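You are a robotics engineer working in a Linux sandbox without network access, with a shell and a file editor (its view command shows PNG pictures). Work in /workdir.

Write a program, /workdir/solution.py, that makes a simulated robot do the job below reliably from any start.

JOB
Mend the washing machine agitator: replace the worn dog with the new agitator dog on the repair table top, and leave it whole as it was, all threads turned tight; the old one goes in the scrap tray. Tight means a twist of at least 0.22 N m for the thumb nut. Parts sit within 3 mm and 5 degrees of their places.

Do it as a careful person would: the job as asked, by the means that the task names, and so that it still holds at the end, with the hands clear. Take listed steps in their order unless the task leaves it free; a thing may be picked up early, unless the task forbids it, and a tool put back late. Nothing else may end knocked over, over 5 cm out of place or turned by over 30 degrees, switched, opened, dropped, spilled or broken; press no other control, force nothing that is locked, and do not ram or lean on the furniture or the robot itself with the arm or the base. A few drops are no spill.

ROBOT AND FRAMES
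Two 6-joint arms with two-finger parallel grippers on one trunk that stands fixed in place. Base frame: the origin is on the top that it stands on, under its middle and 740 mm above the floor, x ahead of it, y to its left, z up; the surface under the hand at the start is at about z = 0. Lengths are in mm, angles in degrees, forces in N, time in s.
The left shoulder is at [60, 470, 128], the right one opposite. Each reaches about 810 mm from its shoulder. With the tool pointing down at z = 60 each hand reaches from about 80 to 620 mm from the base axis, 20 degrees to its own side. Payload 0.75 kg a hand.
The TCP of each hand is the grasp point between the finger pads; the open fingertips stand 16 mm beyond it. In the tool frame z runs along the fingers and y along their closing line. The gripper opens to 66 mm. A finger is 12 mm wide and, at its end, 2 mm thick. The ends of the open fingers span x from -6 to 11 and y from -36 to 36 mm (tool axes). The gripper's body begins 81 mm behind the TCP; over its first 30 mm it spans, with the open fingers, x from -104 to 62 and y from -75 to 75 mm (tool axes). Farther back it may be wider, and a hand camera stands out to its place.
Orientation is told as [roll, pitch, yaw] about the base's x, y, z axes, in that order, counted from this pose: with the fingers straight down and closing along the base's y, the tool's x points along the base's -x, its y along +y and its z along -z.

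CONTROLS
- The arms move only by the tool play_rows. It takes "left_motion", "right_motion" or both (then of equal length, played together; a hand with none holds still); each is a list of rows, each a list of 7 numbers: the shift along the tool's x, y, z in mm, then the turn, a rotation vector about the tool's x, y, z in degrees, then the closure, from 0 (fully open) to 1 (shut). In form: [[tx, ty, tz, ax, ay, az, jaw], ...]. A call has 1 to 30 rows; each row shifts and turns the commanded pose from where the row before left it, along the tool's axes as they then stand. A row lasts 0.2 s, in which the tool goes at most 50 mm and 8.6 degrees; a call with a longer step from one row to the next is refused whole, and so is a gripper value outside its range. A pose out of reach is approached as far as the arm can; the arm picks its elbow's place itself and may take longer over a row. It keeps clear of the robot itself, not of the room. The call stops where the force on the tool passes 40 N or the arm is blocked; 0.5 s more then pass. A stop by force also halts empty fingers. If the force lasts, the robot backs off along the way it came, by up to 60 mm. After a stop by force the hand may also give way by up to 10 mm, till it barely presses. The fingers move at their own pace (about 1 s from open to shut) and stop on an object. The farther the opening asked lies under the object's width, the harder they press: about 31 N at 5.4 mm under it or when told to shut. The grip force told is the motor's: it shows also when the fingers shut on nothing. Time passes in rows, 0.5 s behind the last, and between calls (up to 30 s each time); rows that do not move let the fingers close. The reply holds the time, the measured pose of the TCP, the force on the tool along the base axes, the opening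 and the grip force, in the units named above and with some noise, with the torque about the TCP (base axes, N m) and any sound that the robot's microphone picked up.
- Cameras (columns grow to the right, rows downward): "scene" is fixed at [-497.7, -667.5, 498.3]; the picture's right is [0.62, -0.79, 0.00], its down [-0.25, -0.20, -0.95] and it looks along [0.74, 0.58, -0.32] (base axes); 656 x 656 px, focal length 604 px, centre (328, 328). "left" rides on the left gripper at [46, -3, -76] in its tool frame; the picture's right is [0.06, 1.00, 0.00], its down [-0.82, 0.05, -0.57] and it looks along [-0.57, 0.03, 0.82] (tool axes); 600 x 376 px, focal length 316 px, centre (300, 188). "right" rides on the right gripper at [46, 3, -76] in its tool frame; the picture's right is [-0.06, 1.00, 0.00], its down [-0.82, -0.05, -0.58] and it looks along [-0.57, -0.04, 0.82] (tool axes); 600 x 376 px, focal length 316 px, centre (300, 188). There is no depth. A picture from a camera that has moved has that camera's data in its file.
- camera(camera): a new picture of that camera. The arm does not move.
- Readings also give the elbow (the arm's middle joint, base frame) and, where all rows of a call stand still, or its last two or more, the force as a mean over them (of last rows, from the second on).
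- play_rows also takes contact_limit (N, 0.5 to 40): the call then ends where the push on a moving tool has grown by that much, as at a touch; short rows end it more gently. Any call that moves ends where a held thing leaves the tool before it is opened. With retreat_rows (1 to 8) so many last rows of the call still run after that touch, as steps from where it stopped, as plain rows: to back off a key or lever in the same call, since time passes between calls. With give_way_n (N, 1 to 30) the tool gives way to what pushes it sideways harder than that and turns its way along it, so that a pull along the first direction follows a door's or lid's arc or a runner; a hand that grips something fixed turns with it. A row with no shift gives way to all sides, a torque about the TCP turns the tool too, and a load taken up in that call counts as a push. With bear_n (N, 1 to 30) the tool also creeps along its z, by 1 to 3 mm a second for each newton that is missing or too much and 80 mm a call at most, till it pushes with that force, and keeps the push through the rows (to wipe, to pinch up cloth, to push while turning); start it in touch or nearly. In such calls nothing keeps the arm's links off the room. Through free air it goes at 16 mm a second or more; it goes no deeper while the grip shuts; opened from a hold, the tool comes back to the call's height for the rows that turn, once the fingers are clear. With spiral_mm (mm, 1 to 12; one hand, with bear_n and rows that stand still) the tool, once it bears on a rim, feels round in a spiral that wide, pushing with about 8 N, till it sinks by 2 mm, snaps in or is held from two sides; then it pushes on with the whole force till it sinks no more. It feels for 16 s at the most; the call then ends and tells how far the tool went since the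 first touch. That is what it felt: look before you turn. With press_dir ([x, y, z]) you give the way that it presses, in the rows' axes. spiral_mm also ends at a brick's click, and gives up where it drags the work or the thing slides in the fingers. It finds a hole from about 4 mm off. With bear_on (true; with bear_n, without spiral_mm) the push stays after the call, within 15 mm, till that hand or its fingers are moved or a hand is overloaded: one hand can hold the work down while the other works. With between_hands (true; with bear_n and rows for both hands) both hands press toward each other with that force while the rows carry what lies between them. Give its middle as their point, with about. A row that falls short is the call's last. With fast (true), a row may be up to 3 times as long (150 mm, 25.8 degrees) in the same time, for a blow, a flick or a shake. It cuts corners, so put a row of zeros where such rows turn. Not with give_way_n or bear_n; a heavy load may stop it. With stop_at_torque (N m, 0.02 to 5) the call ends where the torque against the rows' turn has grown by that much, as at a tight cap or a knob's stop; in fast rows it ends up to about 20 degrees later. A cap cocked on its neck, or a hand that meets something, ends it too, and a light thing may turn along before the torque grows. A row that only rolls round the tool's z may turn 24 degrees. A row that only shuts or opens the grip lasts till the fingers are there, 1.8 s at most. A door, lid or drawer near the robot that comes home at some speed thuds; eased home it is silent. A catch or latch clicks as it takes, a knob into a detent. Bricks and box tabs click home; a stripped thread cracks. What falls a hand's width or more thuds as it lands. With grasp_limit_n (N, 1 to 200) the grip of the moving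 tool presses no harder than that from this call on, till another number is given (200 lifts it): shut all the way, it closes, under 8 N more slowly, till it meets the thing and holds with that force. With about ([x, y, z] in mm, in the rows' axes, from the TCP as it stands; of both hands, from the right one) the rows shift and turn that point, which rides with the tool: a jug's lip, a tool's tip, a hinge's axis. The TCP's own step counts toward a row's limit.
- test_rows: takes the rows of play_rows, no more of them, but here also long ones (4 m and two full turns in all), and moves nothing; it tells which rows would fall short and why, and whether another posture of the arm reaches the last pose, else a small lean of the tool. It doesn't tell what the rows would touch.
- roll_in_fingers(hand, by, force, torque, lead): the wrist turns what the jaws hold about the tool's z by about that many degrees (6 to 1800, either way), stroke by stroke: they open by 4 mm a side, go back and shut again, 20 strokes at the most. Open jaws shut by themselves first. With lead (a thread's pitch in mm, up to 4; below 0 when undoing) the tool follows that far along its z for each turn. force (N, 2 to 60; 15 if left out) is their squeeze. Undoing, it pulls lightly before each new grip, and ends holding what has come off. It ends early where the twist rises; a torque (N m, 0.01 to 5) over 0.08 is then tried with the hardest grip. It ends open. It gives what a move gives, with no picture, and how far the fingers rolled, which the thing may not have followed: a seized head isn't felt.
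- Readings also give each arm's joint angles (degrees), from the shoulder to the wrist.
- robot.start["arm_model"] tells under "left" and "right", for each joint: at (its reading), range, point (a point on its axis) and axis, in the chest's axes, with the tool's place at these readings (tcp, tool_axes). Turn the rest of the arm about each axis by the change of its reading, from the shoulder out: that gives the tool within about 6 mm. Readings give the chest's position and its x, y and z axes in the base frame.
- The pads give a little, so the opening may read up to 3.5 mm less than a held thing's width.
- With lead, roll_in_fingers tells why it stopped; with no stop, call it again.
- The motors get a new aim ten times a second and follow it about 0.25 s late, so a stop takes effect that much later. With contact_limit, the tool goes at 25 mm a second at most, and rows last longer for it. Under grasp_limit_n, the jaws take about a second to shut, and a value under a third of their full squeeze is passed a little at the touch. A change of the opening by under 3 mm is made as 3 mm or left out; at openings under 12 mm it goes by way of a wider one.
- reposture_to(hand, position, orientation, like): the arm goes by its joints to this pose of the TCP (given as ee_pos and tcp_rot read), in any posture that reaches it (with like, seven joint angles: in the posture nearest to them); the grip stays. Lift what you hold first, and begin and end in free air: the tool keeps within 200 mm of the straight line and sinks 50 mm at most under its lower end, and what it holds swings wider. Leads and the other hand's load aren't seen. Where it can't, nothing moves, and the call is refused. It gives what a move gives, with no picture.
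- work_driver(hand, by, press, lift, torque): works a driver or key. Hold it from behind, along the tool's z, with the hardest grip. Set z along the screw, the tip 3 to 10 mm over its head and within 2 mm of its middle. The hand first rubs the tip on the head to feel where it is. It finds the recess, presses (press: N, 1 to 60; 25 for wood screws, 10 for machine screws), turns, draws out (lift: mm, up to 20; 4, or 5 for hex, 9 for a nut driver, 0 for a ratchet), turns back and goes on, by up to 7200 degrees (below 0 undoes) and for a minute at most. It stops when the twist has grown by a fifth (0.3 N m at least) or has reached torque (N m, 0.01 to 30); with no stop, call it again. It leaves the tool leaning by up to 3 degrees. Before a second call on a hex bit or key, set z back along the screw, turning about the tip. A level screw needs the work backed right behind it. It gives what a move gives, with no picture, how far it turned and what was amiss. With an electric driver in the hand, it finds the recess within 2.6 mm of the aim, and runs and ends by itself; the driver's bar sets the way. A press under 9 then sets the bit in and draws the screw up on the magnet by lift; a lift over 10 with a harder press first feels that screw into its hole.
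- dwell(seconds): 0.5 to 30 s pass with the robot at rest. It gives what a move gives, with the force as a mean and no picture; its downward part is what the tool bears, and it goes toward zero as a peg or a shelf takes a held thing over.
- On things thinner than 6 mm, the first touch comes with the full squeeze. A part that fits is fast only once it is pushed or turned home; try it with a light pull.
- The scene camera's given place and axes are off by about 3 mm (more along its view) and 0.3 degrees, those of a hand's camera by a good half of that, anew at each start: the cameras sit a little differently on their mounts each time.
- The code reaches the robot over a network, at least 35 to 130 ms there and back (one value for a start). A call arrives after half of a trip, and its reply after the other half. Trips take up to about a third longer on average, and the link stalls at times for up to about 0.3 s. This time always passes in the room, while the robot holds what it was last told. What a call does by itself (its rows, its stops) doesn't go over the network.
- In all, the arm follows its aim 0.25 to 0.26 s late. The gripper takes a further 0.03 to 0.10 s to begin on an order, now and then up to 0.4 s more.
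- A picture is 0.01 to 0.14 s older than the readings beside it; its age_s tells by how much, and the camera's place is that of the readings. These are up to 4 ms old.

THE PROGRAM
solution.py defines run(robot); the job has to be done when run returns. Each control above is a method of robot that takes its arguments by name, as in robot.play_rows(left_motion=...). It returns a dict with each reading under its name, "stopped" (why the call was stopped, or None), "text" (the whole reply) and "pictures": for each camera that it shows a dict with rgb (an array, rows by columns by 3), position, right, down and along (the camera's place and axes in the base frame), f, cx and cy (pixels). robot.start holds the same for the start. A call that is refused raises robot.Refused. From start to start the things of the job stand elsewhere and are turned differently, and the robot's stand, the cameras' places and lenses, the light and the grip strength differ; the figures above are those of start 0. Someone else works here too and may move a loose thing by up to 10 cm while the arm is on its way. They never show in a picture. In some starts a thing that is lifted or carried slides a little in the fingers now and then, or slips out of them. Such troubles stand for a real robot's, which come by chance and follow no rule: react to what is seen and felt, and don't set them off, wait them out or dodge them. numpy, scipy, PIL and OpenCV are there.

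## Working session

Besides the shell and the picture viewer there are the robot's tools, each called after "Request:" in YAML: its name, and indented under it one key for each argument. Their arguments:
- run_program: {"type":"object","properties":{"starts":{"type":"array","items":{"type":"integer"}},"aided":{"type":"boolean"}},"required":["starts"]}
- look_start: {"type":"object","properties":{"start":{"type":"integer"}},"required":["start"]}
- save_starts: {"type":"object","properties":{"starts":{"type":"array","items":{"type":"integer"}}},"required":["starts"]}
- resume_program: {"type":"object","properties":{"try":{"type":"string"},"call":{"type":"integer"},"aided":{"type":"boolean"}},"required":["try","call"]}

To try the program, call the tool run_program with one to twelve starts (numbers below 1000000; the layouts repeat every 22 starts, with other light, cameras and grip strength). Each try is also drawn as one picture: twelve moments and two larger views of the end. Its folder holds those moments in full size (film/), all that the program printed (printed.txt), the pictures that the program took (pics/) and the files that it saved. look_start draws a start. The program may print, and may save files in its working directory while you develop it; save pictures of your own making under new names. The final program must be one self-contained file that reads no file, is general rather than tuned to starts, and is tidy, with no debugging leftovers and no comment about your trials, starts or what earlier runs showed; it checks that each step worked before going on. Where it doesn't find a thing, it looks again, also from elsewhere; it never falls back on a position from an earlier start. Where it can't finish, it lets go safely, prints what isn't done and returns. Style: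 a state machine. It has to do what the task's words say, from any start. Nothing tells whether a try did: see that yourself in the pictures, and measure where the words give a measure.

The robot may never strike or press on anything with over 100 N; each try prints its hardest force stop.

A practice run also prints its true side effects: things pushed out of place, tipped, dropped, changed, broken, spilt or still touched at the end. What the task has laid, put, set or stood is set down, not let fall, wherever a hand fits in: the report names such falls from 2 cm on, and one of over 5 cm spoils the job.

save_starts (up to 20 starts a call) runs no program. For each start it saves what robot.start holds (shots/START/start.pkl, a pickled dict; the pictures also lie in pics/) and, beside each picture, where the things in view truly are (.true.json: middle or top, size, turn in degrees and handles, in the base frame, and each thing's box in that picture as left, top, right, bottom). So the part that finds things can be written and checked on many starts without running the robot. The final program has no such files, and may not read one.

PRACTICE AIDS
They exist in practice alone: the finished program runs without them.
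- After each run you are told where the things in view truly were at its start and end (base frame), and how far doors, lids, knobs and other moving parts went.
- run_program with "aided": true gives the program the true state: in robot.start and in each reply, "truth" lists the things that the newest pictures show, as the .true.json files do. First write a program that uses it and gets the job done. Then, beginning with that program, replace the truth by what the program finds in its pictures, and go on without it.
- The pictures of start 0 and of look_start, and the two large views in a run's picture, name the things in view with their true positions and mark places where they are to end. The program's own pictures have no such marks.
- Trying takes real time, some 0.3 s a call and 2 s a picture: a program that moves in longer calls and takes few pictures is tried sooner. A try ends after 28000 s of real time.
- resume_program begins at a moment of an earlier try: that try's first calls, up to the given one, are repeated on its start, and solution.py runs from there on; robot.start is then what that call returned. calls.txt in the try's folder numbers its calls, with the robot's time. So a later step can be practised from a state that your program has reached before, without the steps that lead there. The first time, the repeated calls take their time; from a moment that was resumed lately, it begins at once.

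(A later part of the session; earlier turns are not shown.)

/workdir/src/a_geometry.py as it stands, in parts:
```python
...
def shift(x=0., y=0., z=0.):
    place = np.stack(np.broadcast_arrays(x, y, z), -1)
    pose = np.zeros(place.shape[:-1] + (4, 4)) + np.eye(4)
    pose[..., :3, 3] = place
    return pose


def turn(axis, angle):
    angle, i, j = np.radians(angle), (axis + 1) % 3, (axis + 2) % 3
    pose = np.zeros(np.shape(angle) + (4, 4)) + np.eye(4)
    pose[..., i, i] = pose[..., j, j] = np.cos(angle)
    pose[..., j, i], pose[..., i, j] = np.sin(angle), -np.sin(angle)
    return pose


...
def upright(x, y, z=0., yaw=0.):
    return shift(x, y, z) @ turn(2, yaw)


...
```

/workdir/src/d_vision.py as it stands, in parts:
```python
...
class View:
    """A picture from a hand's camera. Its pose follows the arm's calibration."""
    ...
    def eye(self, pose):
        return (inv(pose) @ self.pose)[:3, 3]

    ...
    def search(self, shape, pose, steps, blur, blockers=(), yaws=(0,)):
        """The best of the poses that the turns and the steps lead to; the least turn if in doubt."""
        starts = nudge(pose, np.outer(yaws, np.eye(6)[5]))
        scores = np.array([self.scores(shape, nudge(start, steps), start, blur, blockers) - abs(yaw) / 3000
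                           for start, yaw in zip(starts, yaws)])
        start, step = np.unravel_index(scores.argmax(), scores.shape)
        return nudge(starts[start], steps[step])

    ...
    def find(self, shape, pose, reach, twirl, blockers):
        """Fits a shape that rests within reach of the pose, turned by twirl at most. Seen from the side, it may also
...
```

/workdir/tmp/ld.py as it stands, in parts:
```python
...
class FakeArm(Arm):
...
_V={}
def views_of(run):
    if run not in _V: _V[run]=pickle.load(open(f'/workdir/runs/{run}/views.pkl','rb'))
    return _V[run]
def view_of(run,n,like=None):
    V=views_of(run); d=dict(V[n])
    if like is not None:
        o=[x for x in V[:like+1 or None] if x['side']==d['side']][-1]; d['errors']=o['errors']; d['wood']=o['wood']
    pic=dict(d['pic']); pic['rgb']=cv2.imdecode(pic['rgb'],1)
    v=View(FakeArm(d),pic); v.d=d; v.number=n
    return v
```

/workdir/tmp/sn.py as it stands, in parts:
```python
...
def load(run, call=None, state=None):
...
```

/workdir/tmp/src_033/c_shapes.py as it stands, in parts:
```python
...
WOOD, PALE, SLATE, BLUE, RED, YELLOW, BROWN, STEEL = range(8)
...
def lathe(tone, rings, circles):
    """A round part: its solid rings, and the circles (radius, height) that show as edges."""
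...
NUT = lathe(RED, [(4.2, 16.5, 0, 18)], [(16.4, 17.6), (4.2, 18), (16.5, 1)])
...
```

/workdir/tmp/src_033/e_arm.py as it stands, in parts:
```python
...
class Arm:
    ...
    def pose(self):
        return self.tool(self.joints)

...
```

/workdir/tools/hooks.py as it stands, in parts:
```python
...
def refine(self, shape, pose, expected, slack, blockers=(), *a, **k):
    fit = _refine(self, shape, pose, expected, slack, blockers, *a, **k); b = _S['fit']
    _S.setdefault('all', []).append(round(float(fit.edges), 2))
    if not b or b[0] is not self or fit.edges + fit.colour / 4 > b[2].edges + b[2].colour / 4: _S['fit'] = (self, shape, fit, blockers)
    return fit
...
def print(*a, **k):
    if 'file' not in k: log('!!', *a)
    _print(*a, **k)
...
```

```bash
cd /workdir && cat src/j_job.py; cat tools/mk.sh tools/hooks.py tools/drop.py tmp/ed2.py tmp/l.sh tmp/sn.py
```

```text
# ---------------------------------------------------------------- the job

class State(enum.Enum):
    CALIBRATE = 'find the agitator'
    SURVEY = 'find the other things on the table'
    CUP_OFF = 'take off the cup'
    SLIDE_OUT = 'slide the agitator to where a hand can work on it'
    NUT_OFF = 'unscrew the nut'
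    RETAINER_OFF = 'take off the retainer'
    SLEEVE_OFF = 'take off the sleeve'
    DOG_OUT = 'put the worn dog in the scrap tray'
    DOG_IN = 'set in the new dog'
    SLEEVE_ON = 'put on the sleeve'
    RETAINER_ON = 'put on the retainer'
    NUT_ON = 'screw the nut tight'
    CUP_ON = 'press on the cup'
    SLIDE_BACK = 'slide the agitator back'
    DONE = 'take the hands clear'


class Job(Fitter):
    """The state machine. After a mishap the things are found again, and the same state is entered afresh."""

    def __init__(self, robot):
        super().__init__(robot)
        self.state, self.views, self.doubtful = State.CALIBRATE, [], []
        self.worker = self.home = self.workplace = None
        room = self.room
        self.machine = {  # state: what it does, and the next state
            State.CALIBRATE: (self.calibrate, State.SURVEY),
            State.SURVEY: (self.survey, State.CUP_OFF),
            State.CUP_OFF: (lambda: self.take_off(room.cup), State.SLIDE_OUT),
            State.SLIDE_OUT: (self.slide_out, State.NUT_OFF),
            State.NUT_OFF: (self.unscrew, State.RETAINER_OFF),
            State.RETAINER_OFF: (lambda: self.take_off(room.retainer), State.SLEEVE_OFF),
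            State.SLEEVE_OFF: (lambda: self.take_off(room.sleeve), State.DOG_OUT),
            State.DOG_OUT: (self.scrap_dog, State.DOG_IN),
            State.DOG_IN: (lambda: self.put_on(room.new_dog), State.SLEEVE_ON),
            State.SLEEVE_ON: (lambda: self.put_on(room.sleeve), State.RETAINER_ON),
            State.RETAINER_ON: (lambda: self.put_on(room.retainer), State.NUT_ON),
            State.NUT_ON: (self.screw_on, State.CUP_ON),
            State.CUP_ON: (self.press_on, State.SLIDE_BACK),
            State.SLIDE_BACK: (lambda: self.slide(room.cup, self.home), State.DONE)}

    def run(self):
        mishaps = collections.Counter()
        while self.state is not State.DONE and mishaps[self.state] < 6:
            action, following = self.machine[self.state]
            try:
                if self.doubtful:
                    self.recover()
                action()
                self.state = following
            except (Failure, self.arms[0].robot.Refused) as trouble:
                print(f'While trying to {self.state.value}: {trouble}.')
                mishaps[self.state] += 1
                thing = trouble.thing if isinstance(trouble, Lost) else self.agitator
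                if self.worker and thing not in self.doubtful:
                    self.doubtful.append(thing)
        self.withdraw()
        undone = [state.value for state in list(State)[list(State).index(self.state):-1]]
        print('Not done: ' + '; '.join(undone) + '.' if undone else 'The agitator is mended.')

    def withdraw(self):
        for step, arm in itertools.product((self.free, self.rest), self.arms):
            with contextlib.suppress(Failure, arm.robot.Refused):
                step(arm)

    def recover(self):
        """Frees the hands, and finds again each thing whose place is in doubt."""
        for arm in self.arms:
            self.free(arm)
        while self.doubtful:
            thing = self.doubtful[-1]
            near = isinstance(thing, Part) and apart(self.room.place_of(thing), self.agitator.pose) < 45
            if not (near and self.mounted(thing)):
                self.locate(thing)
                self.stand_up(thing)
            self.doubtful.pop()

    def calibrate(self):
        views = [view for arm in self.arms for view in self.sweep(arm)]
        self.guess(self.agitator, CUP.at(self.room.cup.seat), views)
        self.calibration.stands.append(self.agitator.pose)
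        self.learn(views)
        for view in views:
            view.place()
        self.room.note_table(views)
        self.guess(self.room.leaflet, LEAFLET, views)
        for arm in self.arms[::-1]:
            views += self.circle_agitator(arm, 4, 320)
        for view in views:
            view.place()
        self.views, self.home = views, self.agitator.pose

    def survey(self):
        room = self.room
        for thing in (room.leaflet, room.tray, room.new_dog):
            self.views += self.locate(thing, self.views)
        room.note_clutter(self.views)
        self.worker, self.workplace, berths = room.workplace(self.arms)
        for part in self.agitator.parts:
            part.berth = berths.get(part.name)
        self.views.clear()

    def take_off(self, part):
        if part in self.agitator.parts:
            self.put_aside(self.take(part, lambda: self.room.plan(self.arms, part, part.berth[None])))

    def slide_out(self):
        """The hand that is to work there is calibrated once more, in the postures of that work."""
        arm, nut, home = self.worker, self.room.nut, self.calibration.stands[0]
        self.slide(nut, self.workplace)
        self.calibration.stands.append(upright(*self.agitator.pose[:2, 3]))
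        arm.grip(WIDEST)
        self.circle_agitator(arm, 2, 260)
        for roll in (-140, -50, 50, 140):
            self.travel(arm, shift(z=90) @ self.agitator.pose @ nut.seat @ inv(self.nut_hold(arm, roll).hold))
            self.learn([arm.look()])
        self.home = shift(*offset(self.calibration.stands[0], home)[:2]) @ self.home

    def unscrew(self):
        """Near the thread's end, a light pull after each stroke tells whether the nut has come off."""
        arm, nut = self.worker, self.room.nut
        if nut not in self.agitator.parts:
            return
        self.approach(nut, lambda: self.nut_hold(arm, 150))
        for stroke in range(14):
            self.turn_nut(arm, -150 - arm.joints[5], 0 if stroke else 4)
            if (nut.seat[2, 3] > NUT_LOOSE - 0.3 or stroke > 7) and self.lift(arm):
                self.put_aside(arm)
                return
            self.regrip_nut(arm, 150)
        raise Failure('the nut does not come off')

    def face_pocket(self):
        """Turns the model of the carrier till its first pocket is the one that holds no new dog. The round parts are
        to come back as they stood."""
        arm, room, agitator = self.worker, self.room, self.agitator
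        self.travel(arm, agitator.pose @ shift(z=NUT_DOWN + 60) @ inv(self.nut_hold(arm, 0).hold) @ shift(15))
        arm.grip(WIDEST)
        view = self.inspect(arm, agitator)
        yellow = [view.colour(NEW_DOG, pose[None], pose)[0] for pose in agitator.pose @ POCKETS]
        agitator.pose = agitator.pose @ turn(2, 90 * np.argmin(yellow))
        if min(yellow) > 0 or not self.sight(view, agitator, agitator.pose, 6, turned=False):
            raise Lost(agitator, 'does not show which dog is to be changed')
        for part in (room.sleeve, room.retainer, room.cup):
            part.seat = upright(0, 0, part.seat[2, 3], -yaw_of(agitator.pose))

    def scrap_dog(self):
        room, dog = self.room, self.room.worn_dog
        if dog in self.agitator.parts:
            self.face_pocket()
        while room.support(dog) is not room.tray:
            arm = self.fetch(dog, room.scrap, room.tray)
            self.travel(arm, shift(z=55) @ room.hover(room.plan([arm], dog, *room.scrap(), room.tray).goal, arm.hold))
            self.inspect(arm, room.tray)
            self.set_down(arm, room.plan([arm], dog, *room.scrap(), room.tray).goal)

    def bring(self, part):
        """Measures the agitator while the hand is empty, then fetches the part."""
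        arm = self.worker
        tool = self.agitator.pose @ part.seat @ inv(self.room.seating(arm, part).hold)
        self.travel(arm, shift(z=245 - tool[2, 3]) @ tool)
        self.inspect(arm, self.agitator)
        return self.fetch(part, lambda: ((self.agitator.pose @ part.seat)[None], 0), self.agitator)

    def check_seat(self, arm, part, within):
        height = self.gauge(self.inspect(arm, self.agitator), part)
        if height is None or height > within:
            raise Lost(part, 'is not on its seat')

    def put_on(self, part):
        if part not in self.agitator.parts:
            if isinstance(part, Dog):
                self.face_pocket()
            arm = self.bring(part)
            self.insert(arm, part, 2.7)
            self.release(arm)
            self.check_seat(arm, part, 3)

    def screw_on(self):
        """When the nut is down the twist rises; the hand then bears on it, so that the base stays, and turns on."""
        arm, nut = self.worker, self.room.nut
        if nut in self.agitator.parts:
            self.approach(nut, lambda: self.nut_hold(arm, 0))
        else:
            nut.seat = shift(z=NUT_LOOSE)
            nut.seat = shift(z=NUT_LOOSE + self.insert(self.bring(nut), nut, 9))
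        for _ in range(16):
            stopped = self.turn_nut(arm, 112 - arm.joints[5], 1.2, step=12, stop_at_torque=0.15)
            if stopped and nut.seat[2, 3] < NUT_DOWN + 2 and self.tighten_nut(arm):
                nut.seat = shift(z=NUT_DOWN)
                self.release(arm)
                self.check_seat(arm, nut, 3)
                return
            self.regrip_nut(arm, -160)
        raise Failure('the nut does not get tight')

    def press_on(self):
        cup = self.room.cup
        for arm in self.arms:
            arm.heard.clear()
        if cup in self.agitator.parts:
            arm = self.approach(cup, lambda: self.room.seating(self.worker, cup))
        else:
            arm = self.bring(cup)
            self.insert(arm, cup, 9)
        self.press_cup(arm)
        self.release(arm)
        self.check_seat(arm, cup, 3 if 'snap' in arm.heard else 0.8)


def run(robot):
    Job(robot).run()
#!/bin/bash
# usage: mk.sh [extra files]
cd /workdir; python3 - "$@" <<'PY'
import glob,sys
parts=[open(f).read().strip('\n') for f in sorted(glob.glob('src/[a-z]_*.py'))+sys.argv[1:]]
open('solution.py','w').write('\n\n\n'.join(parts)+'\n')
PY
python3 -m py_compile solution.py && wc -l solution.py
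import resource, pickle, time, os, traceback, sys
np.set_printoptions(precision=2, suppress=True, linewidth=200)
_S = dict(calls=0, t=0., truth={}, pics=0, depth=0, t0=time.time(), views=[], fit=None)
_out = open('out.txt', 'w'); os.makedirs('fits', exist_ok=True)
NAMES = {'agitator': 'agitator base', 'new dog': 'agitator dog', 'cup': 'softener cup', 'nut': 'thumb nut', 'retainer': 'retainer plate', 'sleeve': 'auger sleeve', 'scrap tray': 'scrap tray', 'leaflet': 'leaflet'}
def log(*a): print(f"[{_S['calls']} t{_S['t']:.0f} r{time.time()-_S['t0']:.0f}]" + ' ' * _S['depth'], *a, file=_out, flush=True)
def P(p): return 'None' if p is None else f"({p[0,3]:.1f},{p[1,3]:.1f},{p[2,3]:.1f}|{yaw_of(p):.1f},{min(tilt_of(p),180-tilt_of(p)):.1f})"
def true_of(name):
    for k, o in _S['truth'].items():
        if 'centre' in o and (k == NAMES.get(name) or (name == 'worn dog' and 'worn' in k)): return f"T({o['centre'][0]:.0f},{o['centre'][1]:.0f},{o['foot_top_z'][0]:.0f}|{o['yaw']:.0f},{o['tilt']})"
    return ''
class Proxy:
    def __init__(s, r): s.r, s.start, s.Refused = r, r.start, r.Refused
    def __getattr__(s, n):
        def f(**k):
            r = getattr(s.r, n)(**k); _S['calls'] += 1; _S['t'] = r.get('t', _S['t'])
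            if n == 'camera': _S['truth'] = {o['name']: o for o in r.get('truth') or []}; _S['pic'] = r['pictures'][k['camera']]
            for line in r['text'].split('\n'):
                if 'heard' in line or 'stopped' in line or 'reach' in line: log('>>', line[:200])
            return r
        return f
def wrap(cls, name, after=None):
    f = getattr(cls, name)
    def g(self, *a, **k):
        d = ' '.join(getattr(x, 'name', None) or getattr(x, 'side', None) or (P(x) if np.shape(x) == (4, 4) else f'{x:.1f}' if isinstance(x, (int, float)) else '') for x in a if not isinstance(x, (list, tuple)))
        if not after: log(name, d)
        _S['depth'] += 1
        try: r = f(self, *a, **k)
        finally: _S['depth'] -= 1
        if after: log(name, d, '->', after(self, r, *a))
        return r
    setattr(cls, name, g)
def overlay(tag):
    if not _S['fit']: return ''
    v, shape, fit, blockers = _S['fit']; _S['fit'] = None; n = f"{v.number:03d}_{tag.replace(' ', '')}"
    im = cv2.resize(v.rgb, None, fx=2, fy=2, interpolation=cv2.INTER_CUBIC)
    if fit.pose is not None:
        for p in v.pixels(v.edges(shape, fit.pose, blockers)[0], fit.pose): cv2.circle(im, tuple(int(x) for x in np.round(((p + .5) * 2 - .5) * 16)), 12, (255, 0, 255), -1, cv2.LINE_AA, 4)
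    im = np.ascontiguousarray(im[::-1, ::-1, ::-1]); cv2.putText(im, n, (6, 30), 0, 1, (0, 255, 0), 2); cv2.imwrite(f'fits/{n}.jpg', im)
    return f'#{v.number} e{fit.edges:.2f} c{fit.colour:.2f} all{_S.pop("all", "")}'
_refine = View.refine
def refine(self, shape, pose, expected, slack, blockers=(), *a, **k):
    fit = _refine(self, shape, pose, expected, slack, blockers, *a, **k); b = _S['fit']
    _S.setdefault('all', []).append(round(float(fit.edges), 2))
    if not b or b[0] is not self or fit.edges + fit.colour / 4 > b[2].edges + b[2].colour / 4: _S['fit'] = (self, shape, fit, blockers)
    return fit
View.refine = refine
_look = Arm.look
def look(self):
    v = _look(self); v.number = len(_S['views']); pic = dict(_S['pic']); pic['rgb'] = cv2.imencode('.png', pic['rgb'])[1]
    _S['views'].append(dict(side=self.side, pic=pic, gap=self.gap, errors=self.errors.copy(), mount=self.mount, wood=self.wood, truth=_S['truth'], load=self.load and self.load.name, hold=self.hold, call=_S['calls'],
                            things={t.name: t.pose for t in JOB.room.standing()}, parts={p.name: p.seat for p in JOB.agitator.parts}))
    return v
Arm.look = look
wrap(Scout, 'sight', lambda s, r, v, t, *a: f"{r} {P(t.pose)} {true_of(t.name)} {overlay(t.name)}")
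wrap(Scout, 'gauge', lambda s, r, v, t: f"{r if r is None else round(r, 2)} seat {t.seat[2,3]:.1f} {true_of(t.name)} {overlay('gauge' + t.name)}")
_behold = Scout.behold
def behold(self, arm):
    before = arm.hold
    try: return _behold(self, arm)
    finally: log('behold', arm.load.name, 'change', offset(arm.hold, before), 'hold', arm.hold[:3, 3], P(arm.pose @ arm.hold), true_of(arm.load.name), overlay('held' + arm.load.name))
Scout.behold = behold
wrap(Calibration, 'add', lambda s, r, v, sh: f"{r} {v.arm.side} {P(s.stands[-1])} {true_of('agitator')} {overlay('cal')} " + (str(v.arm.errors[:9]) if r else ''))
wrap(Scout, 'fly', lambda s, r, a, g: f"miss {offset(a.pose, g)[:3]} q {a.joints.round()}")
wrap(Arm, 'lower', lambda s, r, *a: f"{r:.1f} at {P(s.pose)} F {s.lift}")
wrap(Arm, 'settle', lambda s, r, g, *a: f"{offset(s.pose, g)}")
wrap(Arm, 'grip', lambda s, r, *a: f"{s.gap} {P(s.pose)}")
wrap(Fitter, 'turn_nut', lambda s, r, a, *k: f"{r} j6 {a.joints[5]:.0f} tq {a.torque} F {a.lift} {P(a.pose)} seat {s.room.nut.seat[2,3]:.1f}")
wrap(Fitter, 'press_cup', lambda s, r, a: f"F {a.lift} {P(a.pose @ a.hold)}")
wrap(Arm, 'pull', lambda s, r, *a: f"{r} F {s.lift} {P(s.pose)}")
wrap(Room, 'workplace', lambda s, r, *a: f"{r[0].side} {P(r[1])} " + ' '.join(k + P(v) for k, v in r[2].items()))
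for _n in ('calibrate', 'survey', 'slide_out', 'take_off', 'unscrew', 'scrap_dog', 'put_on', 'screw_on', 'press_on', 'recover', 'withdraw'): wrap(Job, _n)
for _n in ('slide', 'insert', 'set_down', 'approach', 'lift', 'release'): wrap(Fitter, _n)
wrap(Scout, 'locate'); wrap(Scout, 'mounted')
wrap(Fitter, 'tighten_nut', lambda s, r, a: f'{r} j6 {a.joints[5]:.0f} tq {a.torque} F {a.lift}')
_print = print
def print(*a, **k):
    if 'file' not in k: log('!!', *a)
    _print(*a, **k)
def things(job):
    r = job.room
    return {t.name: t for t in (r.agitator, r.tray, r.leaflet, r.cup, r.nut, r.retainer, r.sleeve, r.worn_dog, r.new_dog)}
def snapshot(job):
    d = dict(state=job.state.name, arms=[{k: (v and v.name if k == 'load' else v) for k, v in vars(a).items() if k != 'robot'} for a in job.arms],
             things={n: {k: v for k, v in vars(t).items() if k in ('pose', 'seat', 'berth')} for n, t in things(job).items()},
             parts=[p.name for p in job.agitator.parts], clutter=job.room.clutter, stands=job.calibration.stands,
             sightings=[(s.arm.side, *s[1:]) for s in job.calibration.sightings], worker=job.worker and job.worker.side,
             home=job.home, workplace=job.workplace, wall=job.room.wall, table=job.room.table, start={k: {a: b for a, b in v.items() if a != 'rgb'} for k, v in _S['start'].items()})
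    pickle.dump(d, open(f"snap_{_S['calls']}_{job.state.name}.pkl", 'wb'))
def restore(robot, run, call):
    import glob
    d = pickle.load(open(glob.glob(f'/workdir/runs/{run}/snap_{call}_*.pkl')[0], 'rb'))
    robot.start = dict(robot.start, pictures=d['start']); job = Job(robot); T = things(job); A = {a.side: a for a in job.arms}
    for a, v in zip(job.arms, d['arms']): vars(a).update(v); a.load = T.get(v['load'])
    for n, v in d['things'].items(): vars(T[n]).update(v)
    job.agitator.parts[:] = [T[n] for n in d['parts']]; job.room.clutter = d['clutter']; job.calibration.stands = d['stands']
    job.calibration.sightings = [Sighting(A[s[0]], *s[1:]) for s in d['sightings']]
    job.worker, job.home, job.workplace, job.state = A.get(d['worker']), d['home'], d['workplace'], State[d['state']]; job.room.wall, job.room.table = d['wall'], d['table']
    _S['calls'] = call
    return job
RESUME = None; STOP = None
class Halt(BaseException): pass
def run(robot):
    global JOB
    try:
        robot = Proxy(robot)
        JOB = restore(robot, *RESUME) if RESUME else Job(robot); _S['start'] = robot.start['pictures']
        def entered(action):
            def f():
                log('STATE', JOB.state.name, f'cpu {time.process_time():.0f}', 'mem', resource.getrusage(0).ru_maxrss // 1024); snapshot(JOB)
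                if JOB.state.name == STOP: raise Halt
                action()
            return f
        JOB.machine = {k: (entered(a), n) for k, (a, n) in JOB.machine.items()}
        JOB.run()
    except Halt: pass
    except Exception: log(traceback.format_exc()); _print(traceback.format_exc()[-600:])
    finally: log('end', f'cpu {time.process_time():.0f}', 'mem', resource.getrusage(0).ru_maxrss // 1024); pickle.dump(_S['views'], open('views.pkl', 'wb'))
DROPS = {2:['sleeve'],15:['cup','new dog'],19:['nut','sleeve'],20:['worn dog','new dog'],9:['cup','nut'],6:['sleeve','new dog'],7:['cup','worn dog'],3:['nut','new dog'],12:['cup','sleeve'],13:['retainer','worn dog'],16:['new dog']}
def start_number(robot):
    best = None
    for n in range(22):
        d = pickle.load(open(f'/workdir/shots/{n}/start.pkl', 'rb'))
        e = sum(norm(np.subtract(d[k], robot.start[k])) for k in ('left_ee_pos', 'right_ee_pos')) + norm(np.subtract(d['pictures']['scene']['position'], robot.start['pictures']['scene']['position']))
        if best is None or e < best[0]: best = (e, n)
    return best[1]
def drop(self, arm):
    if 'start' not in _D: _D['start'] = start_number(arm.robot); _D['todo'] = list(DROPS.get(_D['start'], ())); log('start number', _D['start'])
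    part = arm.load
    if part.name not in _D['todo']: return
    _D['todo'].remove(part.name); rng = np.random.default_rng(_D['start'] + len(part.name))
    spots, cramped = self.room.spots(part); spots = spots[cramped < 1]
    c = shift(z=part.grip * 0.45)
    poses = shift(z=part.radius + 35) @ spots @ turn(2, rng.uniform(0, 60)) @ turn(1, 58) @ inv(c)
    tools = poses @ inv(arm.hold); e = self.room.effort(arm, tools, arm.gap, part) + rng.uniform(0, 4, len(tools)) + apart(tools, arm.pose) / 150
    for i in np.argsort(e)[:5]:
        try: self.travel(arm, tools[i]); break
        except Blocked: pass
    log('DROP', part.name, P(arm.pose @ arm.hold))
    arm.robot.play_rows(**{arm.side + '_motion': [[0, 0, 0, 0, 0, 0, 0.]]}); arm.send(arm.command[None])
_D = {}
_set_down, _insert = Fitter.set_down, Fitter.insert
def set_down(self, arm, place): drop(self, arm); return _set_down(self, arm, place)
def insert(self, arm, part, high): drop(self, arm); return _insert(self, arm, part, high)
Fitter.set_down, Fitter.insert = set_down, insert
wrap(Fitter, 'stand_up')
import re
def rep(f, a, b):
    p=[x for x in __import__('glob').glob(f'/workdir/src/{f}_*.py')][0]; s=open(p).read()
    assert s.count(a)==1,(f,a,s.count(a)); open(p,'w').write(s.replace(a,b))
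def method(f, name, text):
    p=[x for x in __import__('glob').glob(f'/workdir/src/{f}_*.py')][0]; s=open(p).read()
    m=re.search(rf'\n    def {name}\(.*?(?=\n\n    def |\n\n    @|\n\n\n|\n*\Z)',s,re.S); assert m,name
    open(p,'w').write(s[:m.start()]+('\n'+text.strip('\n') if text else '')+s[m.end()+(0 if text else 1):])
#!/bin/bash
# l.sh run pattern before after [filter]
grep -v "${5:-zzzz}" /workdir/runs/$1/out.txt | grep -m1 -B$3 -A$4 -- "$2" | sed -E 's/ t[0-9]+ r[0-9]+\]/]/; s/ +/ /g; s/,0\.0\)/)/g; s/all\[[0-9.]*\]//' | cut -c1-170
exec(open('/workdir/tmp/ld.py').read())
import time
def load(run, call=None, state=None):
    fs=sorted(glob.glob(f'/workdir/runs/{run}/snap_{call if call is not None else "*"}_{state or "*"}.pkl'),key=lambda f:int(f.split('snap_')[1].split('_')[0]))
    d=pickle.load(open(fs[0],'rb')); R=Room(); T={t.name:t for t in (R.cup,R.nut,R.retainer,R.sleeve,R.worn_dog,R.new_dog,R.agitator,R.tray,R.leaflet)}
    arms=[]
    for v in d['arms']:
        a=Arm.__new__(Arm); vars(a).update(v); a.load=T.get(v['load']); arms.append(a)
    for n,v in d['things'].items():
        for k in ('pose','seat'):
            if k in v: setattr(T[n],k,v[k])
    R.agitator.parts[:]=[T[n] for n in d['parts']]; R.clutter=d['clutter']
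    if 'wall' in d: R.wall,R.table=d['wall'],d['table']
    else: R.note_table([view_of(run,n,14+8) for n in range(12)])
    return R,arms,d
def xy(p): return 'None' if p is None else f"({p[0,3]:.0f},{p[1,3]:.0f},{yaw_of(p):.0f})"
```

```bash
cd /workdir && cp -r src tmp/src_034 && ls runs | tail -14 && cat tmp/ld.py tmp/t8.py tmp/t9.py tmp/z3.py tmp/h4.py && cat > tmp/tb.py <<'E'
import glob,pickle,numpy as np
for r in sorted(glob.glob('/workdir/runs/034_*')):
    f=sorted(glob.glob(r+'/snap_*_CUP_OFF.pkl'))
    if f:
        d=pickle.load(open(f[0],'rb')); t=d['table']; print(r[-14:],t.min(0),t.max(0),d['wall'])
E
python3 tmp/tb.py
```

```text
033_start4
033_start43
034_start12
034_start13
034_start15
034_start16
034_start18
034_start19
034_start2
034_start20
034_start3
034_start6
034_start7
034_start9
exec(open('/workdir/tools/dev.py').read())
class FakeArm(Arm):
    def __init__(s, d):
        s.side=d['side']; s.sign=1 if s.side=='left' else -1; s.shoulder=shift(60,470*s.sign,128)
        s.errors=d['errors']; s.mount=d['mount']; s.wood=d['wood']; s.gap=d['gap']; s.load=None; s.hold=d['hold']
_V={}
def views_of(run):
    if run not in _V: _V[run]=pickle.load(open(f'/workdir/runs/{run}/views.pkl','rb'))
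    return _V[run]
def view_of(run,n,like=None):
    V=views_of(run); d=dict(V[n])
    if like is not None:
        o=[x for x in V[:like+1 or None] if x['side']==d['side']][-1]; d['errors']=o['errors']; d['wood']=o['wood']
    pic=dict(d['pic']); pic['rgb']=cv2.imdecode(pic['rgb'],1)
    v=View(FakeArm(d),pic); v.d=d; v.number=n
    return v
exec(open('/workdir/tmp/ld.py').read())
import re,time
def room_of(v):
    R=Room(); T={t.name:t for t in (R.cup,R.nut,R.retainer,R.sleeve,R.worn_dog,R.new_dog,R.agitator,R.tray,R.leaflet)}
    for k,p in v.d['things'].items(): T[k].pose=p
    R.agitator.parts=[T[k] for k in v.d['parts']]
    for k,s in v.d['parts'].items(): T[k].seat=s
    v.arm.load=T.get(v.d['load']); S=Scout.__new__(Scout); S.room=R; S.agitator=R.agitator
    return S,R,T
if __name__=='__main__':
  for f in sorted(glob.glob('/workdir/runs/029_*/out.txt')+glob.glob('/workdir/runs/030_*/out.txt')):
    run=f.split('/')[-2]; L=open(f).read().split('\n'); out=[]
    for k,l in enumerate(L):
        m=re.search(r'gauge +(\w+ dog) -> (\S+) .*(T\(.*\)) #(\d+)',l)
        if not m: continue
        v=view_of(run,int(m[4])); S,R,T=room_of(v); A=R.agitator; part=T[m[1]]
        x,y,z,w=map(float,re.search(r'-> True \(([^,]*),([^,]*),([^|]*)\|([^,]*)',L[k-1]).groups()); A.pose=upright(x,y,z,w)
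        if part not in A.parts: A.parts.append(part)
        res=''
        for P,sh in ((part,part.shape),):
            place,bl=A.pose@part.seat,[(A.without(part),A.pose)]
            for nm,pl in (('seat',place),('rim',shift(z=-5)@place)):
                pose=v.search(sh,pl,shifts(1.5,.5),.5,bl,span(3,3)); fit=v.refine(sh,pose,pose,(1,1,.3,.5,.5,2),bl)
                res+=f' {nm} e{fit.edges:.2f} c{fit.colour:.2f} {(inv(pl)@fit.pose)[:3,3] if fit.pose is not None else ""}'
        print(run[4:],m[4],m[1],m[3],'old',m[2],res)
    _V.clear()
__name__='x'; exec(open('/workdir/tmp/t8.py').read())
import sys
# replay all sights; report differences against the logged ones
for f in sorted(sum((glob.glob(f'/workdir/runs/{r}/out.txt') for r in sys.argv[1:]),[])):
    run=f.split('/')[-2]; n=0; t0=time.time()
    for l in open(f):
        m=re.search(r'sight +([a-z ]+) \(([^,]*),([^,]*),([^|]*)\|([^,]*),[^)]*\) (\S+) -> (\w+) (None|\(\S+\)) (T\S*)? ?#(\d+) e(\S+) c(\S+)',l)
        if not m: continue
        v=view_of(run,int(m[10])); S,R,T=room_of(v); t=T[m[1]]; g=upright(*map(float,m.groups()[1:5]))
        if t.pose is None and t in R.agitator.parts: continue
        fits=[]; rf=View.refine
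        def spy(*a,**k): fits.append(rf(*a,**k)); return fits[-1]
        View.refine=spy; ok=S.sight(v,t,g,float(m[6])); View.refine=rf; n+=1
        b=max(fits,key=lambda f:f.edges+f.colour/4)
        if ok and m[7]=='True':
            x,y,z,w=map(float,re.match(r'\(([^,]*),([^,]*),([^|]*)\|([^,]*)',m[8]).groups()); d=offset(t.pose,upright(x,y,z,w))
            if abs(d[:3]).max()<.8 and abs(d[5])<2 and b.edges>float(m[11])-.1: continue
        else: d=None
        print(run[4:],m[10],m[1],'was',m[7],m[8],m[9],m[11],m[12],'now',ok,d if d is None else d[[0,1,2,5]],f'e{b.edges:.2f} c{b.colour:.2f}',flush=True)
    print(run,n,f'{time.time()-t0:.0f}s',flush=True); _V.clear()
exec(open('/workdir/tmp/ld.py').read())
import sys,re
ims=[]
for a in sys.argv[1:]:
    run,n,*r=a.split(':'); v=view_of(run,int(n)); size=float(r[0]) if r else 26
    l=[l for l in open(f'/workdir/runs/{run}/out.txt') if f'#{n} ' in l][-1]
    p=np.array([float(x) for x in re.findall(r'(?<!T)\(([-\d.]+),([-\d.]+),([-\d.]+)\|',l)[-1]]); t=re.search(r'T\((.*?)\)',l)
    if p[2]<10: p[2]=9
    c=v.pixels(p[None])[0]; h=size*v.focal/norm(v.pose[:3,3]-p)
    im=dots(v.rgb,[],4,np.r_[c-h,c+h].astype(int),'',0.8); im=cv2.resize(im,(330,330),interpolation=cv2.INTER_CUBIC); cv2.putText(im,f'{run[4:]} {n} {t and t[1]}',(4,16),0,.5,(0,255,0),1); ims.append(im)
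write('/workdir/tmp/m.png',grid(ims,4))
exec(open('/workdir/tmp/sn.py').read())
rng=np.random.default_rng(0)
for run in ('033_start19','033_start1'):
  R,arms,d=load(run,None,'NUT_OFF'); print(R.wall,[(t.name,xy(t.pose)) for t in R.standing()])
  for part in (R.sleeve,R.nut,R.new_dog):
    if part in R.agitator.parts: R.agitator.parts.remove(part)
    keep=part.pose; part.pose=None; sp,cr=R.spots(part); sp=sp[apart(sp,R.agitator.pose)<300]; out=[]; t=time.time()
    for k in range(14):
        s=sp[rng.integers(len(sp))]@turn(2,rng.uniform(0,60)); part.pose=s@part.flanks[0]
        try:
            m=R.plan(arms,part,*R.righting(arms,part)); out.append(f'{xy(s)}{m.arm.side[0]}{m.effort:.0f}{"L" if lies(m.goal) else "U"}{180-tilt_of(part.pose@inv(m.hold)):.0f}')
        except Failure: out.append(xy(s)+'X')
    part.pose=keep; print(part.name,*out,f'{(time.time()-t)/14:.1f}s')
ns/034_start12 [ -60. -700.    0.] [640. 700.   0.] 630.0
ns/034_start13 [ -60. -700.    0.] [640. 560.   0.] 630.0
ns/034_start15 [ -60. -700.    0.] [640. 640.   0.] 630.0
ns/034_start16 [ -60. -540.    0.] [640. 700.   0.] 630.0
ns/034_start18 [ -60. -700.    0.] [640. 660.   0.] 630.0
ns/034_start19 [ -40. -700.    0.] [660. 700.   0.] 650.0
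uns/034_start2 [ -60. -700.    0.] [600. 540.   0.] 590.0
ns/034_start20 [ -60. -560.    0.] [640. 700.   0.] 630.0
uns/034_start3 [ -40. -540.    0.] [660. 700.   0.] 650.0
uns/034_start6 [ -60. -700.    0.] [640. 700.   0.] 630.0
uns/034_start7 [ -60. -560.    0.] [640. 700.   0.] 630.0
uns/034_start9 [ -60. -700.    0.] [640. 640.   0.] 630.0
```

```bash
cd /workdir && cat tools/dev.py | head -40; for s in 9 3; do echo == $s; grep -n "sight *nut\|DROP\|!!\|held *nut\|behold nut\|gauge *nut" runs/034_start$s/out.txt | sed -E 's/ t[0-9]+ r[0-9]+\]/]/; s/ +/ /g; s/,0\.0\)/)/g; s/all\[.*\]//' | cut -c1-150 | awk '/DROP nut/{f=1} f' | head -16; done
```

```text
import glob, pickle, json, os
for _f in sorted(glob.glob('/workdir/src/[a-z]_*.py')): exec(compile(open(_f).read(), _f, 'exec'))
np.set_printoptions(precision=2, suppress=True, linewidth=170)
def write(path, im): cv2.imwrite(path, np.ascontiguousarray(im[..., ::-1]))
def grid(ims, cols):
    ims = list(ims); h = max(i.shape[0] for i in ims); w = max(i.shape[1] for i in ims)
    ims = [np.pad(i, ((0, h-i.shape[0]), (0, w-i.shape[1]), (0, 0))) for i in ims]
    while len(ims) % cols: ims.append(ims[0]*0)
    return np.vstack([np.hstack(ims[i:i+cols]) for i in range(0, len(ims), cols)])
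def dots(rgb, items, sc=3, box=None, text='', gamma=1., size=14):
    im = cv2.resize((255*(rgb/255.)**gamma).astype('uint8'), None, fx=sc, fy=sc, interpolation=cv2.INTER_CUBIC)
    for uv, col in items:
        for p in uv:
            if np.abs(p).max() < 3000: cv2.circle(im, tuple(int(v) for v in np.round(((p+0.5)*sc-0.5)*16)), size, col, -1, cv2.LINE_AA, 4)
    if box is not None:
        b = np.clip(np.array(box)*sc, 0, None).astype(int); im = im[b[1]:b[3], b[0]:b[2]]
    if rgb.shape[0] == 376: im = im[::-1, ::-1]
    im = np.ascontiguousarray(im); cv2.putText(im, text, (4, 16), 0, 0.5, (255, 0, 255), 1)
    return im
def oldlog(run):
    D = pickle.load(open(f'/workdir/runs/{run}/log.pkl', 'rb')); out = []
    if isinstance(D, list): return [dict(l, run=run) for l in D if l['cam'] != 'scene']
    last = None
    for l in D['log']:
        if l['kind'] != 'pic': last = l['r']; continue
        r = l.get('r') if l.get('r') and l['side']+'_ee_pos' in l['r'] else last
        side = l['side']; a = r[side+'_tcp_rot']
        T = shift(*r[side+'_ee_pos'])@turn(2, a[2])@turn(1, a[1])@turn(0, a[0])@DOWN
        pic = l.get('pic') or l['r']['pictures'][side]
        if pic['rgb'].shape[0] != 376: continue
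        out.append(dict(side=side, tag=l.get('tag', ''), q=posture(inv(shift(60, 470 if side == 'left' else -470, 128))@T), gap=r[side+'_finger_gap'], pic=pic, truth=l.get('truth') or l['r'].get('truth'), run=run))
    return out
== 9
210:[232] DROP nut (34.7,-169.8,50.1|-45.5,57.7)
211:[234] !! While trying to unscrew the nut: the nut has left the fingers.
216:[238] sight nut (46.0,-180.3,0.0|-45.6) 20.5 1.0 -> True (67.8,-160.4,21.8|148.8,88.8) T(56,-152,-5|59,90) #51 e0.67 c0.68 
221:[241] sight nut (67.8,-160.4,21.8|148.8,88.8) 14.0 1.0 -> True (66.6,-159.2,20.5|149.8,86.1) T(56,-152,-5|59,90) #52 e0.58 c0.97 
224:[248] sight nut (66.6,-159.2,20.5|149.8,86.1) 14.0 0.0 -> True (65.7,-158.3,21.1|146.2,85.8) T(56,-152,-5|59,90) #53 e0.57 c0.62 
229:[259] behold nut change [-1.96 0.15 1.68 0.22 -0.49 0.01] hold [8.85 0.15 7.21] (63.4,-158.3,55.6|146.2,86.1) T(56,-152,30|57,90) #54 e0.55 c0.54 
232:[262] behold nut change [-0.13 0.02 0.38 0.05 -0.06 0. ] hold [8.72 0.17 7.58] (261.8,-460.0,57.9|88.9,89.3) T(266,-450,35|-1,93) #55 e0.51 c0.11 
236:[277] sight nut (265.7,-461.7,17.4|88.7,89.5) 14.0 1.0 -> True (259.4,-468.1,20.3|90.6,84.8) T(263,-451,-8|0,90) #56 e0.68 c0.63 
240:[281] sight nut (259.4,-468.1,20.3|90.6,84.8) 14.0 1.0 -> True (261.2,-463.7,17.0|90.5,83.5) T(263,-451,-8|0,90) #57 e0.56 c0.83 
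243:[289] sight nut (261.2,-463.7,17.0|90.5,83.5) 14.0 0.0 -> True (260.4,-463.7,17.0|88.6,83.4) T(263,-451,-8|0,90) #58 e0.53 c0.93 
248:[297] behold nut change [-1.05 -0.23 0.6 -0.02 0.23 0. ] hold [ 5.86 -0.19 22.25] (258.5,-464.2,50.7|88.4,83.0) T(261,-452,27|-1,90) #59 e0.52 c0.
251:[300] behold nut change [-0.61 0.2 1.03 -0.04 -0.71 0. ] hold [ 5.25 0.01 23.29] (262.7,-448.0,34.2|59.6,0.8) T(265,-452,35|-75,173) #60 e0.57 c0.
253:[301] !! While trying to unscrew the nut: the right arm was stopped: out of reach.
257:[305] behold nut change [ 0.19 0.29 -1.17 -0.08 -1.26 0. ] hold [ 5.44 0.3 22.12] (163.3,-274.6,36.4|-179.6,1.1) T(168,-274,35|46,174) #61 e0.49 c
261:[318] sight nut (165.7,-273.9,0.5|-179.8) 14.0 1.0 -> True (172.6,-274.0,-0.2|-179.8) #62 e0.70 c0.82 
268:[322] sight nut (172.6,-274.0,-0.2|-179.8) 20.5 1.0 -> True (169.1,-275.7,1.8|-179.8) #64 e0.68 c0.83 
== 3
180:[212] DROP nut (440.8,92.1,48.6|92.6,57.4)
181:[214] !! While trying to unscrew the nut: the nut has left the fingers.
186:[218] sight nut (438.4,107.3,0.0|92.4) 20.5 1.0 -> True (462.9,134.9,1.1|92.4) T(463,124,0|-25,180) #47 e0.78 c0.79 
272:[351] !! While trying to set in the new dog: the new dog is not where it was.
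304:[389] DROP new dog (361.3,91.4,40.7|58.0,57.6)
305:[391] !! While trying to set in the new dog: the new dog has left the fingers.
424:[593] sight nut (462.9,134.9,1.1|92.4) 14.0 1.0 -> True (462.3,134.7,1.9|92.4) T(463,124,0|-25,180) #107 e0.70 c0.86 
427:[603] sight nut (462.3,134.7,1.9|92.4) 14.0 0.0 -> True (462.3,134.6,-0.3|92.4) T(463,124,0|-25,180) #108 e0.59 c0.80 
432:[614] behold nut change [-0.9 0.06 0.06 -0.27 -0.2 0. ] hold [-1.14 0.06 20.14] (463.5,133.5,34.2|92.5,0.2) T(464,123,35|-25,180) #109 e0.67 c0.66
435:[617] behold nut change [ 0.33 -0.01 -0.22 -0.02 0.26 0. ] hold [-0.81 0.05 19.92] (201.3,193.6,220.7|156.5,0.2) T(201,188,220|39,180) #110 e0.73 
436:[619] behold nut change [-0.51 -0.08 0.48 0.22 -0.86 0. ] hold [-1.32 -0.04 20.4 ] (202.5,193.0,211.2|156.8,0.9) T(202,187,211|39,179) #111 e0.69 
439:[636] !! While trying to screw the nut tight: the agitator is not under the nut.
443:[640] behold nut change [-0.48 -0.05 0.37 0.19 -0.71 0. ] hold [-1.8 -0.09 20.77] (217.7,375.2,35.3|-120.1,0.5) T(219,370,36|122,179) #112 e0.61 c
447:[653] sight nut (216.4,375.0,-1.5|-120.1) 14.0 1.0 -> True (216.9,375.6,1.1|-120.1) T(218,371,0|122,180) #113 e0.60 c0.77 
460:[663] sight nut (216.9,375.6,1.1|-120.1) 14.0 1.0 -> True (214.7,376.5,1.1|-120.1) T(218,371,0|122,180) #116 e0.60 c0.83 
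463:[670] sight nut (214.7,376.5,1.1|-120.1) 14.0 0.0 -> True (214.5,376.2,-1.0|-120.1) T(218,371,0|122,180) #117 e0.68 c0.83 
```

```bash
cd /workdir && python3 tmp/z3.py 034_start9:51:32 034_start9:52:32 034_start9:53:32 034_start9:57:32 034_start9:62:32 034_start3:47:32 034_start3:107:32 034_start3:108:32 034_start3:113:32 034_start3:116:32 && grep -h "sight *nut" runs/033_start{1,19}/out.txt | sed -E 's/ t[0-9]+ r[0-9]+\]/]/; s/ +/ /g; s/,0\.0\)/)/g; s/all\[.*\]//' | cut -c1-150
```

```text
[247] sight nut (465.9,199.4,5.1|-179.8) 14.0 1.0 -> True (463.8,199.7,7.4|-179.8) T(462,192,0|12,0) #52 e0.59 c0.88 
[586] sight nut (463.8,199.7,7.4|-179.8) 14.0 1.0 -> True (463.8,200.4,8.2|-179.8) T(462,192,0|12,0) #102 e0.69 c0.87 
[594] sight nut (463.8,200.4,8.2|-179.8) 14.0 0.0 -> True (464.8,200.7,6.4|-179.8) T(462,192,0|12,0) #103 e0.70 c0.88 
[226] sight nut (315.5,-325.3,2.3|-0.1) 14.0 1.0 -> True (314.5,-324.0,4.5|-0.1) T(313,-324,0|-164,0) #48 e0.69 c0.85 
[534] sight nut (314.5,-324.0,4.5|-0.1) 14.0 1.0 -> True (314.1,-323.8,5.0|-0.1) T(313,-324,0|-164,0) #95 e0.64 c0.86 
[541] sight nut (314.1,-323.8,5.0|-0.1) 14.0 0.0 -> True (314.2,-324.7,3.3|-0.1) T(313,-324,0|-164,0) #96 e0.70 c0.92 
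```

View /workdir/tmp/m.png

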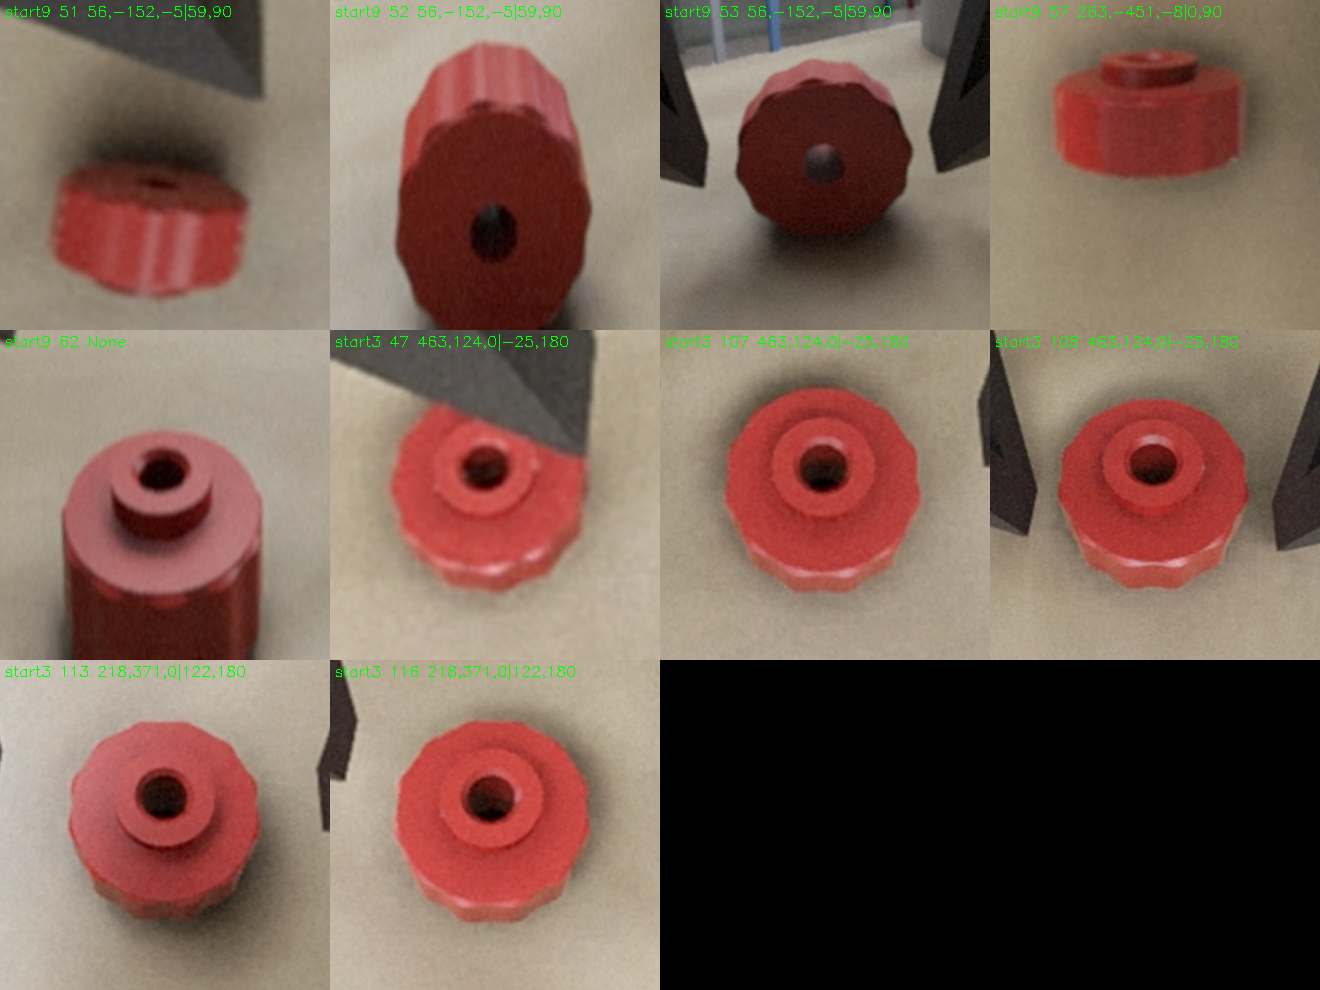

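```bash
cd /workdir && cat > tmp/n1.py <<'E'
__name__='x'; exec(open('/workdir/tmp/t8.py').read())
import sys
C=[]
for f in sorted(glob.glob('/workdir/runs/033_*/out.txt')+glob.glob('/workdir/runs/034_*/out.txt')):
    run=f.split('/')[-2]
    for l in open(f):
        m=re.search(r'sight +nut .* -> True \(([^,]*),([^,]*),([^|]*)\|([^,]*),([^)]*)\) (T\S*)? ?#(\d+) e(\S+)',l)
        if not m: continue
        t=m[6] and float(m[6].split(',')[-1][:-1])
        if t is None: continue
        v=view_of(run,int(m[7])); v.d=None
        C.append((run,int(m[7]),t,np.array([float(m[k]) for k in (1,2,3,4)]),dict(views_of(run)[int(m[7])],truth=None)))
    _V.clear()
pickle.dump(C,open('/workdir/tmp/nuts.pkl','wb')); print(len(C),collections.Counter(round(c[2],-1) for c in C))
E
python3 tmp/n1.py
cat > tmp/n2.py <<'E'
__name__='x'; exec(open('/workdir/tmp/t8.py').read())
C=pickle.load(open('/workdir/tmp/nuts.pkl','rb'))
def mk(d):
    pic=dict(d['pic']); pic['rgb']=cv2.imdecode(pic['rgb'],1); v=View(FakeArm(d),pic); v.d=d; return v
U=[(mk(c[4]),c) for c in C if c[2]<10][::3]; I=[(mk(c[4]),c) for c in C if c[2]>170]
def nut(rc=8.3,hc=4,R=16.3,top=17.6,bot=4.4,H=18,rh=4.2):
    return lathe(RED,[(4.2,16.5,hc,H),(4.2,rc,0,hc)],[(R,top),(rh,H),(R,bot),(rc,0),(rc,hc),(rh,0)])
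INV=shift(z=18)@turn(1,180)
def ev(sh):
    out=[]
    for S,F in ((U,np.eye(4)),(I,INV)):
        fs=[v.find(sh,upright(*c[3][:2],0,c[3][3])@F,6,0,()) for v,c in S]
        out.append(f"e{np.mean([f.edges for f in fs]):.3f} min{np.min([f.edges for f in fs]):.2f} z{np.mean([f.pose[2,3]-F[2,3] for f in fs]):.1f}")
    return out
print('old',ev(NUT))
for k in [{},dict(rc=8),dict(rc=8.6),dict(hc=5,bot=5.4),dict(hc=6,bot=6.4),dict(hc=3,bot=3.4),dict(R=16),dict(R=16.6),dict(R=15.7),dict(top=18),dict(top=17),dict(bot=4),dict(bot=5),dict(rh=4),dict(rh=4.5)]: print(k,ev(nut(**k)),flush=True)
E
python3 tmp/n2.py
```

```text
77 Counter({0.0: 53, 180.0: 18, 90.0: 6})
old ['e0.695 min0.59 z2.7', 'e0.705 min0.62 z1.0']
{} ['e0.577 min0.32 z3.1', 'e0.621 min0.54 z6.5']
{'rc': 8} ['e0.577 min0.32 z3.1', 'e0.587 min0.48 z6.5']
{'rc': 8.6} ['e0.577 min0.32 z3.1', 'e0.653 min0.55 z5.7']
{'hc': 5, 'bot': 5.4} ['e0.575 min0.35 z3.0', 'e0.618 min0.42 z7.8']
{'hc': 6, 'bot': 6.4} ['e0.588 min0.35 z3.0', 'e0.540 min0.43 z5.5']
{'hc': 3, 'bot': 3.4} ['e0.619 min0.45 z3.3', 'e0.623 min0.56 z4.8']
{'R': 16} ['e0.531 min0.38 z3.8', 'e0.600 min0.48 z6.7']
{'R': 16.6} ['e0.633 min0.53 z2.2', 'e0.615 min0.54 z4.8']
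{'R': 15.7} ['e0.496 min0.35 z3.3', 'e0.617 min0.46 z6.3']
{'top': 18} ['e0.614 min0.51 z3.1', 'e0.624 min0.56 z6.3']
{'top': 17} ['e0.573 min0.42 z3.0', 'e0.623 min0.52 z6.7']
{'bot': 4} ['e0.604 min0.45 z3.3', 'e0.620 min0.55 z5.7']
{'bot': 5} ['e0.582 min0.35 z3.0', 'e0.615 min0.42 z7.2']
{'rh': 4} ['e0.604 min0.34 z3.4', 'e0.638 min0.55 z6.4']
{'rh': 4.5} ['e0.526 min0.35 z3.0', 'e0.628 min0.55 z6.6']
```

```bash
cd /workdir && cat > tmp/n3.py <<'E'
exec(open('/workdir/tmp/n2.py').read().split("print('old'")[0])
for n in (40,107): print([o for o in views_of('034_start3')[n]['truth'].values() if 'nut' in o['name']])
def ev2(p):
    R,H,hc,rc,rh=p; sh=lathe(RED,[(rh,R,hc,H),(rh,rc,0,hc)],[(R,H),(rh,H),(R,hc),(rc,0),(rc,hc),(rh,0)]); INV=shift(z=H)@turn(1,180); out=[]
    for S,F in ((U[::2],np.eye(4)),(I[::2],INV)):
        fs=[]
        for v,c in S:
            f=v.find(sh,upright(*c[3][:2],0,c[3][3])@F,6,0,())
            if f.pose is not None: f=v.refine(sh,f.pose,f.pose,(10,10,10,3,3,.1))
            fs.append(f)
        out+=[np.mean([f.edges for f in fs]),np.mean([f.pose[2,3]-F[2,3] for f in fs if f.pose is not None])]
    return out
p=np.array([16.8,18,3.5,8.8,4.1]); best=ev2(p); print(p,best)
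for it in range(3):
    for i,s in enumerate((.3,1,.7,.3,.2)):
        for sg in (1,-1):
            while True:
                q=p.copy(); q[i]+=sg*s/(1+it*.5); r=ev2(q)
                if r[0]+r[2]>best[0]+best[2]+.002: p,best=q,r
                else: break
    print(p,np.array(best),flush=True)
E
python3 tmp/n3.py
```

```text
[{'name': 'thumb nut', 'centre': [202.0, 180.0, 187.0], 'size': [34.0, 34.0, 18.0], 'yaw': 124.0, 'tilt': 0, 'foot_top_z': [178.0, 196.0]}]
[{'name': 'thumb nut', 'centre': [463.0, 124.0, 9.0], 'size': [34.0, 34.0, 18.0], 'yaw': -25.0, 'tilt': 180, 'foot_top_z': [0.0, 18.0]}]
[16.8 18.   3.5  8.8  4.1] [np.float64(0.7244268100714877), np.float64(2.201084943080303), np.float64(0.704203435517532), np.float64(2.000597054139848)]
[16.5 17.   2.8  8.8  4.1] [0.74 4.55 0.73 4.48]
[16.5 17.   2.8  8.8  4.1] [0.74 4.55 0.73 4.48]
[16.5 17.   2.8  8.8  4. ] [0.75 4.65 0.72 4.54]
```

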